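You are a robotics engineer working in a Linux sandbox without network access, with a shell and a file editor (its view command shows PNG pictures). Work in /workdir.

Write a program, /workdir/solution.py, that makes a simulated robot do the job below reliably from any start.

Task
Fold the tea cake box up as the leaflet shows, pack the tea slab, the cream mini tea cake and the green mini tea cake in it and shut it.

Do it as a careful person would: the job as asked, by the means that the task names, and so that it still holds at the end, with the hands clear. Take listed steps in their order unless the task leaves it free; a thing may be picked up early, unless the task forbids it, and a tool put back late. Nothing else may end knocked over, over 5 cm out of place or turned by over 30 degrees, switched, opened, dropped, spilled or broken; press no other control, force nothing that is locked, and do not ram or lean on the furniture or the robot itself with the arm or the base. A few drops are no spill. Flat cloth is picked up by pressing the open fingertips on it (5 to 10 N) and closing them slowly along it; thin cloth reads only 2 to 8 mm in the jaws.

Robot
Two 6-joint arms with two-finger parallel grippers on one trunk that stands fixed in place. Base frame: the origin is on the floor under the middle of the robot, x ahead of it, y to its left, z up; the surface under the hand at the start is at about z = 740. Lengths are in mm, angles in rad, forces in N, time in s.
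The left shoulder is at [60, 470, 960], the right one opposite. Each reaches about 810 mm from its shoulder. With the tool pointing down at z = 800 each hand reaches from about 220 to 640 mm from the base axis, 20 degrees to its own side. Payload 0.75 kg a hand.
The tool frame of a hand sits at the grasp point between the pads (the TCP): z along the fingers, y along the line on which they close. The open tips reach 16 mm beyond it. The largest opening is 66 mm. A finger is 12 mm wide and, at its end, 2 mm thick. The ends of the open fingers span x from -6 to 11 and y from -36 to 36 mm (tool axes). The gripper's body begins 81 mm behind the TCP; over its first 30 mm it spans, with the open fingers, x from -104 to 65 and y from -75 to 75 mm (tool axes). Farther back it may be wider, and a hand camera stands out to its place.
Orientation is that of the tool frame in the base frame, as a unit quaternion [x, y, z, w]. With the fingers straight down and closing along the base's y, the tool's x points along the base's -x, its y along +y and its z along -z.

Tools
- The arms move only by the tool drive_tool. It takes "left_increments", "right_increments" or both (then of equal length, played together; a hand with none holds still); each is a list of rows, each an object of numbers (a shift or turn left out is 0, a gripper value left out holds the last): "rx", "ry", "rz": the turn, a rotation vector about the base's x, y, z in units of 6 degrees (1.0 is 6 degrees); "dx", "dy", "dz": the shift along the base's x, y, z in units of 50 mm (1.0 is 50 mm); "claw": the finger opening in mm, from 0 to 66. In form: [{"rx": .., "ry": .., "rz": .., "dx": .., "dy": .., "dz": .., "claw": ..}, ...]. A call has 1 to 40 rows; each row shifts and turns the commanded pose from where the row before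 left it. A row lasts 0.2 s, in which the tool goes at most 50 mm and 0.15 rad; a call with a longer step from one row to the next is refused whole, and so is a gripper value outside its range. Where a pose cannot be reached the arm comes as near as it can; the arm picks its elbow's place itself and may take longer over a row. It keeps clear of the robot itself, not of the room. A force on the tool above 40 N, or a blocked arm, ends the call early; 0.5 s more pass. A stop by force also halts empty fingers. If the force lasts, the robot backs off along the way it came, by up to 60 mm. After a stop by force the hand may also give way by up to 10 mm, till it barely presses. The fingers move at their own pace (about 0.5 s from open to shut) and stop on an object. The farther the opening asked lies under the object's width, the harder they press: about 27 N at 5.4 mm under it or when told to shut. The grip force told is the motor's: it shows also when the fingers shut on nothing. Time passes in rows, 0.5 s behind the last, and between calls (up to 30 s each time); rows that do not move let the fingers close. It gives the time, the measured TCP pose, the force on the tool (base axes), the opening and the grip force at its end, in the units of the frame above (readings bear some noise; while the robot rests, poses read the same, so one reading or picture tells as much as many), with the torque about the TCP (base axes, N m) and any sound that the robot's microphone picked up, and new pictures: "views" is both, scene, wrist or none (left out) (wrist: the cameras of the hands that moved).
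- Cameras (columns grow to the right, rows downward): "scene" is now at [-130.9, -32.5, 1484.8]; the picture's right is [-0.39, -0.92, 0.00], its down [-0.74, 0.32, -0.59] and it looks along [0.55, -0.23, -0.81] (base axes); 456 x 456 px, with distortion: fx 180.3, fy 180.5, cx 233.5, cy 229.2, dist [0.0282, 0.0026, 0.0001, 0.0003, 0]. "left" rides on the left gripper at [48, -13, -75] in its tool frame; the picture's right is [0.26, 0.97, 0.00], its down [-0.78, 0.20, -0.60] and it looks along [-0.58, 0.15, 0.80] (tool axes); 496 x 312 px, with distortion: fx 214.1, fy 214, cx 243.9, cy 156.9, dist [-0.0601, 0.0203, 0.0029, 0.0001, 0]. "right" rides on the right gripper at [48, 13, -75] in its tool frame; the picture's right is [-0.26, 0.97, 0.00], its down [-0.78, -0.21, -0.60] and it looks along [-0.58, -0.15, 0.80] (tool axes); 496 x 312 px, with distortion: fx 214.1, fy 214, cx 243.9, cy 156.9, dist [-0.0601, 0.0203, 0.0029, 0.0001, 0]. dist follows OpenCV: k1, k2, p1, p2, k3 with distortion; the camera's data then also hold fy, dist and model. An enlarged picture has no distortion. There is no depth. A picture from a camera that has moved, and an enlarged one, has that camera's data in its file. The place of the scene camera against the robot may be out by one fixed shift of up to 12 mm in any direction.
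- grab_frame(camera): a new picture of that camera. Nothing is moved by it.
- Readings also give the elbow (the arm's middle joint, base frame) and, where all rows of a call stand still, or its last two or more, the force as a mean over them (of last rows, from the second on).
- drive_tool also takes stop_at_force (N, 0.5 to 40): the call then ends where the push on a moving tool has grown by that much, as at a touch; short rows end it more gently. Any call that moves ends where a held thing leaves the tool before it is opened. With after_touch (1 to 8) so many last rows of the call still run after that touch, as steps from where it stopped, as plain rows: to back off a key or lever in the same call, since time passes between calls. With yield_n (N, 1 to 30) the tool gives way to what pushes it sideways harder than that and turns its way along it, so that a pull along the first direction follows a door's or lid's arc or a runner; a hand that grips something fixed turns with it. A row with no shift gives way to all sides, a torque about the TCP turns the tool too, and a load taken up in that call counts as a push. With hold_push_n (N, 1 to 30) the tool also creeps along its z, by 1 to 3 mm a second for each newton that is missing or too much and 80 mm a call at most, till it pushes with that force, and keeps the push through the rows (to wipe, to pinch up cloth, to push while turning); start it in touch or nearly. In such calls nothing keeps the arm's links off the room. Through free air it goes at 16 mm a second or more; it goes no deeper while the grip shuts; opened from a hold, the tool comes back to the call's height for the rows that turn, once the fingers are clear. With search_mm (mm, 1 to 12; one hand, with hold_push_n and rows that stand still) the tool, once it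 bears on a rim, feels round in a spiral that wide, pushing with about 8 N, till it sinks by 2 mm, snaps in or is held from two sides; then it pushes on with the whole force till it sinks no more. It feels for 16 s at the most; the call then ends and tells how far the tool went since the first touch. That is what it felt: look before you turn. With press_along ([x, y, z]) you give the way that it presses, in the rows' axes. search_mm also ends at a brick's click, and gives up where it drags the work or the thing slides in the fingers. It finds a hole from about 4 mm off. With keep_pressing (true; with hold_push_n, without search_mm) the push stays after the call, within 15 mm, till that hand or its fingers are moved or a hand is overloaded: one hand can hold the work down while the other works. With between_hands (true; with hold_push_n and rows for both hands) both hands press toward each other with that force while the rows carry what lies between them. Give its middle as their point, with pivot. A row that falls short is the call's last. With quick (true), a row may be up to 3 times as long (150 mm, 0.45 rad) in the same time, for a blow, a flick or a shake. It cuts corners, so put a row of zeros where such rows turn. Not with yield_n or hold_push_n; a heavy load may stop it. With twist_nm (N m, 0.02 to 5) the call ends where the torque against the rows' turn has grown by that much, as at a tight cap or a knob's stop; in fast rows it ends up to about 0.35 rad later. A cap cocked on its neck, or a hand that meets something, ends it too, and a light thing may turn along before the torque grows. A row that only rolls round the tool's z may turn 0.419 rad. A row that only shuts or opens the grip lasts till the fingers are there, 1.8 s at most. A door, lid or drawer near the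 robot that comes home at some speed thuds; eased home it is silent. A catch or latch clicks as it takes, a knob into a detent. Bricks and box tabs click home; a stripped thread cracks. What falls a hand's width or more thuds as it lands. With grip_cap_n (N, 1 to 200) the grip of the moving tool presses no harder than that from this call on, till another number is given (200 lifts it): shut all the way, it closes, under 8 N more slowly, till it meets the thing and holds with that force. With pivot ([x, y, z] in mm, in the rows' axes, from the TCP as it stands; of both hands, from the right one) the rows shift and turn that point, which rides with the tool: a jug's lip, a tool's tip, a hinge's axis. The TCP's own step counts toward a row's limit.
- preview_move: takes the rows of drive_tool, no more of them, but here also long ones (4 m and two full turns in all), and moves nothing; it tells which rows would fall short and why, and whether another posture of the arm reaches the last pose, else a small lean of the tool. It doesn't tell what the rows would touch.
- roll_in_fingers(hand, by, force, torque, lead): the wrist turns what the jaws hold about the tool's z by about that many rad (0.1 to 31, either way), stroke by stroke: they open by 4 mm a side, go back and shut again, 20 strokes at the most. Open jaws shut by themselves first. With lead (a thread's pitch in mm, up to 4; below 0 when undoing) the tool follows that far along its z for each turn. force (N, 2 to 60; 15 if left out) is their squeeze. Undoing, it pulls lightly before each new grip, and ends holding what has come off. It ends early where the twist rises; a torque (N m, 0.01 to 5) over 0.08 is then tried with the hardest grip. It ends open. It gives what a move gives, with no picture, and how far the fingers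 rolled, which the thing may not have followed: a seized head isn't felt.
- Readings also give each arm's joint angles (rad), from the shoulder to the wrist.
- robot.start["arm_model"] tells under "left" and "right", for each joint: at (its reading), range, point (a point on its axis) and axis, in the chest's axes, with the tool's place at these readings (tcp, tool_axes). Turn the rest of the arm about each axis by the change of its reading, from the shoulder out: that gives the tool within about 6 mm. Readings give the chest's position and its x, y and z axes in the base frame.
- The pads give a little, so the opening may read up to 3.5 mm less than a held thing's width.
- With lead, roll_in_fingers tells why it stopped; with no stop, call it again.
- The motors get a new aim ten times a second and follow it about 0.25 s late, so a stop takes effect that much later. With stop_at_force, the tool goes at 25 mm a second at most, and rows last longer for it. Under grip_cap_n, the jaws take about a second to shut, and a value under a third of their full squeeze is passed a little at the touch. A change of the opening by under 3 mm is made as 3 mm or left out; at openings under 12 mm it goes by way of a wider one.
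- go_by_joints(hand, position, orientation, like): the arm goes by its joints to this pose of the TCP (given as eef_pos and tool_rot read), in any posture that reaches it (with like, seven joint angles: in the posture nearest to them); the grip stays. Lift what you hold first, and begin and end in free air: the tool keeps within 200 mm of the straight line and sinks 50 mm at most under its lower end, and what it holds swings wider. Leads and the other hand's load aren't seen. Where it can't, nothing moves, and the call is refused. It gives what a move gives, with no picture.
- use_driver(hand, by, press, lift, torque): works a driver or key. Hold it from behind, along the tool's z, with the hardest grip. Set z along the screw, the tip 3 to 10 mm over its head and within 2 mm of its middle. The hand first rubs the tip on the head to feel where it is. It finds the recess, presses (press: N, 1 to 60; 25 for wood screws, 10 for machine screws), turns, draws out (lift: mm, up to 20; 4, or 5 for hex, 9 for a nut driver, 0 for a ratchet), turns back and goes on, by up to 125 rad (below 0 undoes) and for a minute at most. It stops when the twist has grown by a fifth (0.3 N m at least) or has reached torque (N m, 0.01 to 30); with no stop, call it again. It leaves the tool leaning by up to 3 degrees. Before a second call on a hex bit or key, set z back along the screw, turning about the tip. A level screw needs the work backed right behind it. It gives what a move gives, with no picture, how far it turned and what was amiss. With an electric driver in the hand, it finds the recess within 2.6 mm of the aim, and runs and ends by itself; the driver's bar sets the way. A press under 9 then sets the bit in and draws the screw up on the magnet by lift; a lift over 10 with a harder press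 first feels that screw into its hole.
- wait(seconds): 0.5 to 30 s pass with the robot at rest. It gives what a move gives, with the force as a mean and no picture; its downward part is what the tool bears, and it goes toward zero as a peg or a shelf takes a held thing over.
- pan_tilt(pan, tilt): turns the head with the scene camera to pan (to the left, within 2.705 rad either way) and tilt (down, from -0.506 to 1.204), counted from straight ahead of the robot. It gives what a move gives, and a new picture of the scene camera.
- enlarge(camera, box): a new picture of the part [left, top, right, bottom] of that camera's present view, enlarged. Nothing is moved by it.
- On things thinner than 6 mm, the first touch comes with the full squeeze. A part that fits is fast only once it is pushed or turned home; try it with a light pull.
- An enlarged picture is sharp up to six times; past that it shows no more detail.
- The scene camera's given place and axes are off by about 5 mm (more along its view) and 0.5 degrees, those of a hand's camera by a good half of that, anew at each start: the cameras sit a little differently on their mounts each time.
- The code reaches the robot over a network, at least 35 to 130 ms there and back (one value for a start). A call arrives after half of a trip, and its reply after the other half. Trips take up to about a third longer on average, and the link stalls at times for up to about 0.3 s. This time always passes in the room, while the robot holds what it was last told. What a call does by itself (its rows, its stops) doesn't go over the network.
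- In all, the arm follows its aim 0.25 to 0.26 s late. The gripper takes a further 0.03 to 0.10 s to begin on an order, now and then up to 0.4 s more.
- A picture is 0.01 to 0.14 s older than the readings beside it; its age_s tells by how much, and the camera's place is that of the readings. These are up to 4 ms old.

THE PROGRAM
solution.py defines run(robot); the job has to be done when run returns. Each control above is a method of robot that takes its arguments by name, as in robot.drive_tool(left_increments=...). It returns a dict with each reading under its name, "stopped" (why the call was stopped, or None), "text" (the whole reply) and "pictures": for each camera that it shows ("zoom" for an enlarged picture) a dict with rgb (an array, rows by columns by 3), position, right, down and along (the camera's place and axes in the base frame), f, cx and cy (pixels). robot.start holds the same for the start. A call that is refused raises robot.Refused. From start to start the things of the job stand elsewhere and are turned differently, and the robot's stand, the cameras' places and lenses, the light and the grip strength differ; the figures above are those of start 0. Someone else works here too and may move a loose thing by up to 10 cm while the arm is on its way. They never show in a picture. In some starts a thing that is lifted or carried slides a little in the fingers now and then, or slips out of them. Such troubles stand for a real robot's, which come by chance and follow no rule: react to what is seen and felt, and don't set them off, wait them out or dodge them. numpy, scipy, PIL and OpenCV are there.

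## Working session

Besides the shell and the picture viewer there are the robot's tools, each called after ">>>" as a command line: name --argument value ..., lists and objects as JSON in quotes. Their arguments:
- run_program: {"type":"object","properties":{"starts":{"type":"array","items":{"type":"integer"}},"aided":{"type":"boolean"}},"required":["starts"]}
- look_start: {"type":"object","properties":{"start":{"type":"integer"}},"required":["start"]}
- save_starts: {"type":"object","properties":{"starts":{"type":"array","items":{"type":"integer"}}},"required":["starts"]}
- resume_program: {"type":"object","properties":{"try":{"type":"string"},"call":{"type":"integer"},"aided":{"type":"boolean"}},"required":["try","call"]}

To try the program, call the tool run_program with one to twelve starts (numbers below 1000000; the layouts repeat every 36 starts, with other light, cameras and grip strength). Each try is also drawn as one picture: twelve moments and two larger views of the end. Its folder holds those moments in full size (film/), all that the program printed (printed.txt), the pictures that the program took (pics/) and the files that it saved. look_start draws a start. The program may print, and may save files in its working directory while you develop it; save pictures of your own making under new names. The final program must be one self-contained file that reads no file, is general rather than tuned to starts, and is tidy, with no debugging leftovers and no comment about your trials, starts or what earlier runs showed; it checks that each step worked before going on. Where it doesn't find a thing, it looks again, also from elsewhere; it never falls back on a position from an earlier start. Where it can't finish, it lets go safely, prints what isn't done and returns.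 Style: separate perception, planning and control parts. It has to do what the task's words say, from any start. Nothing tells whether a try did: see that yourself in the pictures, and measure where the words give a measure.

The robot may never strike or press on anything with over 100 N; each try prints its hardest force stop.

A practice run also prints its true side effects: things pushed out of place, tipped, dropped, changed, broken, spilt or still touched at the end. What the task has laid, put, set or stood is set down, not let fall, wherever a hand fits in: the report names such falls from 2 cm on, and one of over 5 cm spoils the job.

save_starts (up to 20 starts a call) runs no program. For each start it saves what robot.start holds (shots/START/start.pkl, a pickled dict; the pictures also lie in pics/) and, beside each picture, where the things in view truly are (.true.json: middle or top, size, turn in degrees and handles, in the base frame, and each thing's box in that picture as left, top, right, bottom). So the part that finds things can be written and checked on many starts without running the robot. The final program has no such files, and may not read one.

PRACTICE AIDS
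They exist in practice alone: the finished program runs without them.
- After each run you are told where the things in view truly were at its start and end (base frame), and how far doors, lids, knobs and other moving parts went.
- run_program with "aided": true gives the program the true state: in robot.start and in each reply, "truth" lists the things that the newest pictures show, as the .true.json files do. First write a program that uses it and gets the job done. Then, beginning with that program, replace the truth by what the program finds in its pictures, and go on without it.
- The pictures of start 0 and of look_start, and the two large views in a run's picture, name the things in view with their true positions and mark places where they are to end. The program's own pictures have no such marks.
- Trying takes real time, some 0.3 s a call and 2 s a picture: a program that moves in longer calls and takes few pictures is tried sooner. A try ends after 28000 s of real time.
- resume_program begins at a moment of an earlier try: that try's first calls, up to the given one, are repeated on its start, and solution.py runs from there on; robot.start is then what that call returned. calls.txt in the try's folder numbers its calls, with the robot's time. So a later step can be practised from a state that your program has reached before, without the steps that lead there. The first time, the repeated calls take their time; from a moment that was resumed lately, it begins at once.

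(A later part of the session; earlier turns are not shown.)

View /tmp/a.png

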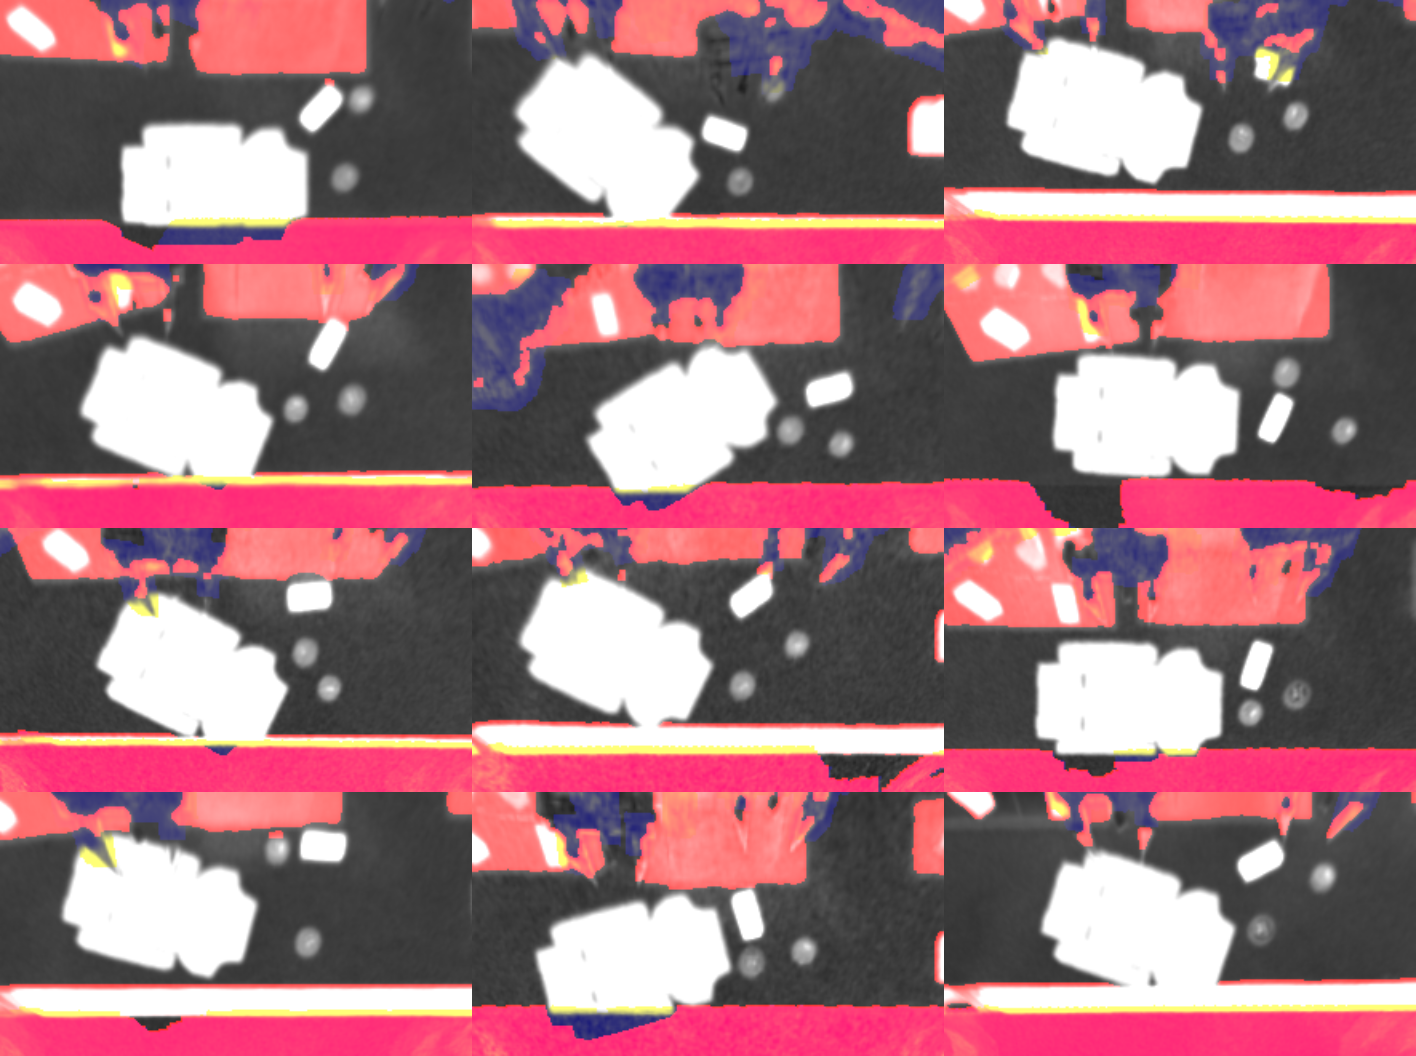

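```bash
cd /workdir && ls -la . src dev
```

```text
.:
total 80
drwxr-xr-x  8 agent agent  4096 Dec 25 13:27 .
drwxr-xr-x 22 root  root   4096 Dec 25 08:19 ..
drwxr-xr-x  3 agent agent  4096 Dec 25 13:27 dev
drwxr-xr-x  2 agent agent  4096 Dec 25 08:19 pics
drwxr-xr-x 53 agent agent  4096 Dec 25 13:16 runs
drwxr-xr-x 14 agent agent  4096 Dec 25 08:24 shots
-rw-r--r--  1 agent agent 32775 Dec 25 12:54 solution.py
drwxr-xr-x  2 agent agent  4096 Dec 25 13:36 src
drwxr-xr-x  3 agent agent  4096 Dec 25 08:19 start0

dev:
total 248
drwxr-xr-x 3 agent agent  4096 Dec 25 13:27 .
drwxr-xr-x 8 agent agent  4096 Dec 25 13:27 ..
-rw-r--r-- 1 agent agent  2139 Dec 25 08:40 arm.py
-rwxr-xr-x 1 agent agent   693 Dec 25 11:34 b.sh
-rw-r--r-- 1 agent agent  1839 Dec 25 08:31 base.py
-rw-r--r-- 1 agent agent  1441 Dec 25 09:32 body.py
-rw-r--r-- 1 agent agent  3350 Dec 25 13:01 box.py
-rw-r--r-- 1 agent agent  2043 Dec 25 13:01 cal1.py
-rw-r--r-- 1 agent agent  3241 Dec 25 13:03 cal2.py
-rw-r--r-- 1 agent agent   510 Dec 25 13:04 cal3.py
-rw-r--r-- 1 agent agent  2273 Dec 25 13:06 cal4.py
-rw-r--r-- 1 agent agent  2330 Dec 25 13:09 cal5.py
-rw-r--r-- 1 agent agent  1389 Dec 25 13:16 cal6.py
-rw-r--r-- 1 agent agent   971 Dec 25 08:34 cam.py
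-rw-r--r-- 1 agent agent  8178 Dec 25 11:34 con.py
-rw-r--r-- 1 agent agent  4855 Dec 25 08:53 ctl.py
-rw-r--r-- 1 agent agent  4195 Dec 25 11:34 dbg.py
-rw-r--r-- 1 agent agent  2932 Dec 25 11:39 dry.py
-rw-r--r-- 1 agent agent  1880 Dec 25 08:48 e1.py
-rw-r--r-- 1 agent agent  1223 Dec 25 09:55 e10.py
-rw-r--r-- 1 agent agent   578 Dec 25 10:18 e11.py
-rw-r--r-- 1 agent agent   441 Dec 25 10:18 e12.py
-rw-r--r-- 1 agent agent   865 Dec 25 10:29 e13.py
-rw-r--r-- 1 agent agent   555 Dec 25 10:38 e14.py
-rw-r--r-- 1 agent agent  1791 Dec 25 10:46 e15.py
-rw-r--r-- 1 agent agent   828 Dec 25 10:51 e16.py
-rw-r--r-- 1 agent agent   156 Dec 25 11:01 e17.py
-rw-r--r-- 1 agent agent   198 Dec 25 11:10 e18.py
-rw-r--r-- 1 agent agent   565 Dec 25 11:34 e19.py
-rw-r--r-- 1 agent agent  1852 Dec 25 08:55 e2.py
-rw-r--r-- 1 agent agent   501 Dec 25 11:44 e20.py
-rw-r--r-- 1 agent agent  1335 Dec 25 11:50 e21.py
-rw-r--r-- 1 agent agent   633 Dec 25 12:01 e22.py
-rw-r--r-- 1 agent agent   784 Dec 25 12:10 e23.py
-rw-r--r-- 1 agent agent  2862 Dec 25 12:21 e24.py
-rw-r--r-- 1 agent agent  3028 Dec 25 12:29 e25.py
-rw-r--r-- 1 agent agent  3146 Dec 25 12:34 e26.py
-rw-r--r-- 1 agent agent  3522 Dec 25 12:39 e27.py
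-rw-r--r-- 1 agent agent  3227 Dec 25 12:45 e28.py
-rw-r--r-- 1 agent agent  3336 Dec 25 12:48 e29.py
-rw-r--r-- 1 agent agent  2577 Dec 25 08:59 e3.py
-rw-r--r-- 1 agent agent  1880 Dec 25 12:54 e30.py
-rw-r--r-- 1 agent agent  2510 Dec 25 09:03 e4.py
-rw-r--r-- 1 agent agent  1519 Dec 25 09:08 e5.py
-rw-r--r-- 1 agent agent  1859 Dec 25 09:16 e6.py
-rw-r--r-- 1 agent agent  2457 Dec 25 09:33 e7.py
-rw-r--r-- 1 agent agent  3037 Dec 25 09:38 e8.py
-rw-r--r-- 1 agent agent   540 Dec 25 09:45 e9.py
-rw-r--r-- 1 agent agent  3910 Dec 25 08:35 fit0.py
-rw-r--r-- 1 agent agent  3880 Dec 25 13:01 kin.py
-rw-r--r-- 1 agent agent  1362 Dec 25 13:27 lib.py
-rwxr-xr-x 1 agent agent   704 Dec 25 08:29 m.py
drwxr-xr-x 2 agent agent  4096 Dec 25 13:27 old
-rw-r--r-- 1 agent agent 13252 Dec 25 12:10 ops.py
-rw-r--r-- 1 agent agent  6861 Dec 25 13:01 per.py

src:
total 56
drwxr-xr-x 2 agent agent  4096 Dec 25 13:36 .
drwxr-xr-x 8 agent agent  4096 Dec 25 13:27 ..
-rw-r--r-- 1 agent agent 13047 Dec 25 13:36 a_geometry.py
-rw-r--r-- 1 agent agent 20063 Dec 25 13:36 b_perception.py
-rw-r--r-- 1 agent agent  8237 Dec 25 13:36 d_control.py
```

```bash
cd /workdir && cat src/a_geometry.py
```

```text
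"""Fold the tea cake box, pack the tea slab and the two mini tea cakes in it, and shut it.

Lengths are in mm and forces in N. Joint angles are in rad; bearings, leans and folds are in degrees.
The file has five parts: geometry, perception, planning, control, and the job itself.
"""
import copy
import itertools
import re

import cv2
import numpy as np
from scipy.ndimage import map_coordinates
from scipy.spatial.transform import Rotation

# ---------------------------------------------------------------------------------------------------------------------
# Geometry: the arms, the box and the tea
# ---------------------------------------------------------------------------------------------------------------------

X, Y, Z = np.eye(3)
NONE = np.zeros(3)
TABLE = 740.0
CARD = 2.8
SIDES = {'left': 1, 'right': -1}
ENDS = {'far': 1, 'near': -1}
TIP, HEEL, PADS = np.array([(3, 0, 16), (-1.5, 0, 16), (3, 0, 14)])  # points of the fingers' end, in the tool frame


class Trouble(Exception):
    """A step did not go as planned."""


def vec(*values):
    return np.array(values, float)


def unit(v):
    return np.asarray(v, float) / (np.linalg.norm(v, axis=-1, keepdims=True) + 1e-9)


def sind(degrees):
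    return np.sin(np.radians(degrees))


def cosd(degrees):
    return np.cos(np.radians(degrees))


def wrapped(degrees, period=360):
    return (degrees + period / 2) % period - period / 2


def turn(axis, angle):
    """Rotation matrix for `angle` (rad) about a unit axis."""
    return from_rotvec(np.multiply(axis, angle))


def turnd(axis, degrees):
    return turn(axis, np.radians(degrees))


def rotvec(matrix):
    return Rotation.from_matrix(matrix).as_rotvec()


def from_rotvec(vector):
    return cv2.Rodrigues(np.array(vector, float))[0]


def attitude(facing, heading=0.0, lean=0.0):
    """Tool axes with the hand's camera block toward the bearing `facing` and the fingers
    leaning by `lean` from straight down toward the bearing `heading`."""
    return turnd(vec(sind(heading), -cosd(heading), 0), lean) @ turnd(Z, facing) @ np.diag([-1.0, 1.0, -1.0])


class Arm:
    """Kinematics of one six-joint arm.

    `errors` are six joint offsets, then a shift and a turn of the whole arm about its shoulder:
    what lies between the pose that the motors tell and the pose that the hand truly has.
    """

    LIMITS = np.array([[-3.054, 3.054], [-1.815, 1.221], [0.035, 3.106],
                       [-3.054, 3.054], [-1.832, 2.199], [-3.054, 3.054]])
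    UPPER, CROOK, FORE, HAND = 300.0, 59.55, 300.0, 199.7
    EXACT = np.zeros(12)

    def __init__(self, side):
        self.side = side
        self.shoulder = vec(60, 470 * side, 960)
        elbow = self.shoulder + vec(self.CROOK, 0, self.UPPER)
        wrist = elbow + self.FORE * Z
        self.points = np.array([self.shoulder, self.shoulder, elbow, wrist, wrist, wrist])
        self.axes = np.array([-side * Z, Y, Y, -side * Z, Y, -side * Z])
        self.tcp = wrist + self.HAND * Z

    def chain(self, q):
        """TCP position, tool axes, and each joint's point and axis."""
        rot, shift, points, axes = np.eye(3), NONE, [], []
        for point, axis, angle in zip(self.points, self.axes, q):
            points.append(rot @ point + shift)
            axes.append(rot @ axis)
            step = turn(axis, angle)
            rot, shift = rot @ step, shift + rot @ (point - step @ point)
        return rot @ self.tcp + shift, rot, np.array(points), np.array(axes)

    def forward(self, q, errors=EXACT):
        position, rot = self.chain(q + errors[:6])[:2]
        tilt = from_rotvec(errors[9:12])
        return self.shoulder + errors[6:9] + tilt @ (position - self.shoulder), tilt @ rot

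    def inverse(self, position, rot, near=None, errors=EXACT):
        """Joint angles for a pose, and the room (rad) that is left to the nearest joint limit."""
        tilt = from_rotvec(errors[9:12])
        rot = tilt.T @ rot
        wrist = tilt.T @ (position - self.shoulder - errors[6:9]) - rot[:, 2] * self.HAND
        upper, crook = np.hypot(self.CROOK, self.UPPER), np.arctan2(self.CROOK, self.UPPER)
        bend = np.arccos(np.clip((wrist @ wrist - upper ** 2 - self.FORE ** 2) / (2 * upper * self.FORE), -1, 1))
        waist = -self.side * np.arctan2(wrist[1], wrist[0])
        lift = (np.arctan2(np.hypot(*wrist[:2]), wrist[2]) - crook
                - np.arctan2(self.FORE * np.sin(bend), upper + self.FORE * np.cos(bend)))
        m = (turn(self.axes[0], waist) @ turn(Y, lift + bend + crook)).T @ rot
        q = vec(waist, lift, bend + crook, -self.side * np.arctan2(m[1, 2], m[0, 2]),
                np.arccos(np.clip(m[2, 2], -1, 1)), -self.side * np.arctan2(m[2, 1], -m[2, 0]))
        flipped = wrapped(q * vec(1, 1, 1, 1, -1, 1) + np.pi * vec(0, 0, 0, 1, 0, 1), 2 * np.pi)
        if near is not None and abs(flipped - near).sum() < abs(q - near).sum():
            q = flipped
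        q = q - errors[:6]
        return q, min((q - self.LIMITS[:, 0]).min(), (self.LIMITS[:, 1] - q).min(), (bend - 0.15) / 2)

    def torques(self, q, force, point):
        """Joint torques (N m) that make the tool push with `force` at `point`."""
        points, axes = self.chain(q)[2:]
        return np.cross(axes, point - points) @ force / 1000

    def sag(self, q):
        """How far the arm's weight bends the joints past their aim."""
        upper = (self.CROOK * np.cos(q[1]) + self.UPPER * np.sin(q[1])) / self.FORE
        fore = np.sin(q[1] + q[2])
        return vec(0, 21.4 * upper + 7.9 * fore, 11.8 * fore, 0, 0, 0) / 1000


def hand_blocks(side, opening):
    """The room that a hand takes up, in its tool frame: rail, camera block, wrist, small camera and fingers."""
    blocks = [(-20, 30, -75, 75, -104, -75), (-116, -38, -22, 22, -138, -93), (-40, 36, -36, 36, -225, -104),
              (36, 64, -13 * side - 12, -13 * side + 12, -94, -70)]
    half = opening / 2
    for x0, x1, inner, outer, z0, z1 in ((-4, 9, 0, 6, 6, 16), (-10, 13, 1, 12, -8, 6), (-18, 17, 3, 20, -30, -8),
                                         (-27, 24, 5, 27, -75, -30)):
        blocks += [(x0, x1, half + inner, half + outer, z0, z1), (x0, x1, -half - outer, -half - inner, z0, z1)]
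    return np.reshape(blocks, (-1, 3, 2))


def hand_gap(blocks, position, rot, points):
    """Least distance from a hand with its TCP at this pose to the points; below zero where they are inside it."""
    local = ((points - position) @ rot)[:, None]
    over = np.maximum(blocks[..., 0] - local, local - blocks[..., 1])
    return (np.linalg.norm(np.maximum(over, 0), axis=2) + np.minimum(over.max(2), 0)).min(initial=1e3)


def both_halves(half):
    return half + [(-x, y) for x, y in half[::-1]]


def blank_panels():
    """The flat blank: each panel's parent, a point on its crease, the way it extends, and its outline.
    The origin is the middle of the floor; the front wall lies toward +y and the lid toward -y."""
    panels = {
        'floor': (None, (0, 0), (0, 1), both_halves([(96.5, -66.5), (96.5, 66.5)])),
        'front wall': ('floor', (0, 66.5), (0, 1), both_halves([(97.7, 66.5), (97.7, 117.5)])),
        'wall top': ('front wall', (0, 117.5), (0, 1), both_halves([(94.3, 117.5), (94.3, 123.5)])),
        'inner wall': ('wall top', (0, 123.5), (0, 1),
                       both_halves([(94.3, 123.5), (91.3, 172), (71, 172), (69.5, 175), (37.5, 175), (36, 172)])),
        'back wall': ('floor', (0, -66.5), (0, -1), both_halves([(97.2, -117), (97.2, -66.5)])),
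        'lid': ('back wall', (0, -117), (0, -1), both_halves([(92.7, -240), (92.7, -117)])),
        'flap': ('lid', (0, -240), (0, -1), both_halves([(75.5, -281), (87.5, -240)]))}
    for end, sign in ENDS.items():
        for name, parent, (x, y), (u, v), outline in (
                ('side', 'floor', (96.5, 0), (1, 0), [(96.5, -64), (147, -64), (147, 64), (96.5, 64)]),
                ('front ear', end + ' side', (0, 63), (0, 1),
                 [(100.5, 63), (145.3, 63), (145.3, 104.5), (135.5, 124), (100.5, 124)]),
                ('back ear', end + ' side', (0, -63), (0, -1),
                 [(100.5, -120.5), (135.5, -120.5), (145.3, -101), (145.3, -63), (100.5, -63)]),
                ('wing', 'lid', (92.7, 0), (1, 0),
                 [(92.7, -233), (134.5, -216.5), (134.5, -169), (126, -153.5), (117, -140.5), (109.5, -131.5),
                  (100.3, -125.5), (92.7, -123.5)])):
            outline = [(sign * a, b) for a, b in outline][::sign]
            panels[f'{end} {name}'] = parent, (sign * x, y), (sign * u, v), outline
    return panels


PANELS = blank_panels()
NAMES = list(PANELS)
SLOTS = [[(x, 58.2), (x, 63), (x + 37, 63), (x + 37, 58.2)] for x in (-72, 35)]
SHEET_MIDDLE = vec(160, 300)


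def blank_sheet():
    """The flat blank drawn at two pixels a mm, each panel in the shade of its number."""
    sheet = np.full((1000, 640), -1, np.int16)
    for number, outline in [*enumerate(panel[3] for panel in PANELS.values()), *((-1, slot) for slot in SLOTS)]:
        cv2.fillPoly(sheet, [np.int32((outline + SHEET_MIDDLE) * 2)], number)
    return sheet


class Box:
    """The tea cake box: where it stands on the table (x, y, yaw) and how far each crease is folded."""

    SHEET = blank_sheet()

    def __init__(self, pose, folds):
        self.pose, self.folds = vec(*pose), dict(zip(NAMES, folds))
        self.centre, self.rot = vec(*pose[:2], TABLE), turnd(Z, pose[2])
        frames = {None: (self.rot, self.centre)}
        for name, (parent, crease, way, _) in PANELS.items():
            rot, shift = frames[parent]
            fold, pivot = turnd(vec(way[1], -way[0], 0), self.folds[name]), vec(*crease, CARD / 2)
            frames[name] = rot @ fold, shift + rot @ (pivot - fold @ pivot)
        self.rots, self.shifts = (np.array([frames[name][k] for name in NAMES]) for k in (0, 1))

    def at(self, *point):
        return self.centre + self.rot @ vec(*point)

    def along(self, *way):
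        return self.rot @ vec(*way)

    def local(self, point):
        return (point - self.centre) @ self.rot

    def turned(self, panels, ways):
        return np.einsum('nij,nj->ni', self.rots[panels], ways)

    def placed(self, panels, points):
        """Where points of the flat blank, each on the panel of the given number, are now."""
        return self.turned(panels, points) + self.shifts[panels]

    def depth(self, origin, rays):
        """How far along each ray the card lies, or infinity."""
        depth = np.full(rays.shape[:-1], np.inf)
        for number, (rot, shift) in enumerate(zip(self.rots, self.shifts)):
            start, ways = (origin - shift) @ rot, rays @ rot + 1e-9
            for face in (0, CARD / 2, CARD):
                far = (face - start[2]) / ways[..., 2]
                cell = np.clip((start[:2] + far[..., None] * ways[..., :2] + SHEET_MIDDLE) * 2 + 0.5, 0, (639, 999))
                hit = (self.SHEET[cell[..., 1].astype(int), cell[..., 0].astype(int)] == number) & (far > 0)
                depth = np.where(hit, np.minimum(depth, far), depth)
        return depth


def dotted(outline, spacing):
    """Points at even steps along a closed outline, and the outline's direction at each."""
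    points, ways = [], []
    for a, b in zip(np.array(outline, float), np.roll(outline, -1, 0)):
        count = int(np.linalg.norm(b - a) / spacing + 0.3)
        points += [a + (b - a) * (k + 0.5) / count for k in range(count)]
        ways += [unit(b - a)] * count
    return np.array(points), np.array(ways)


def blank_edges():
    """Points on all edges of the blank: panel number, place, direction, and whether the edge is a cut one."""
    outlines = [*enumerate(panel[3] for panel in PANELS.values()), *((0, slot) for slot in SLOTS)]
    dots = [(number, *dotted(outline, 4)) for number, outline in outlines]
    panels = np.concatenate([[number] * len(points) for number, points, _ in dots])
    points, ways = (np.vstack([dot[k] for dot in dots]) for k in (1, 2))
    beyond = np.int32((points + 1.2 * ways[:, ::-1] * (1, -1) + SHEET_MIDDLE) * 2 + 0.5)
    cut = Box.SHEET[beyond[:, 1], beyond[:, 0]] < 0
    return panels, np.c_[points, [CARD / 2] * len(points)], np.c_[ways, [0] * len(ways)], cut


EDGE_PANELS, EDGE_POINTS, EDGE_WAYS, EDGE_CUT = blank_edges()


class Tea:
    """A piece of tea, with its pose (x, y, yaw, height of its underside) once it has been found."""

    HEIGHT = 20.5

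    def __init__(self, name):
        self.name, self.round, self.pose = name, 'cake' in name, None
        self.width = 56 if self.round else 46
        self.outline = np.array([(28 * cosd(a), 28 * sind(a)) for a in range(0, 360, 15)] if self.round
                                else [(50, -23), (50, 23), (-50, 23), (-50, -23)], float)
        self.corners = np.array([(x, y, z) for z in (0, self.HEIGHT) for x, y in self.outline])
        self.rim = np.array([(x, y, self.HEIGHT) for x, y in dotted(self.outline, 7)[0]])

    @staticmethod
    def placed(pose, points):
        return points @ turnd(Z, pose[2]).T + vec(pose[0], pose[1], pose[3])
```

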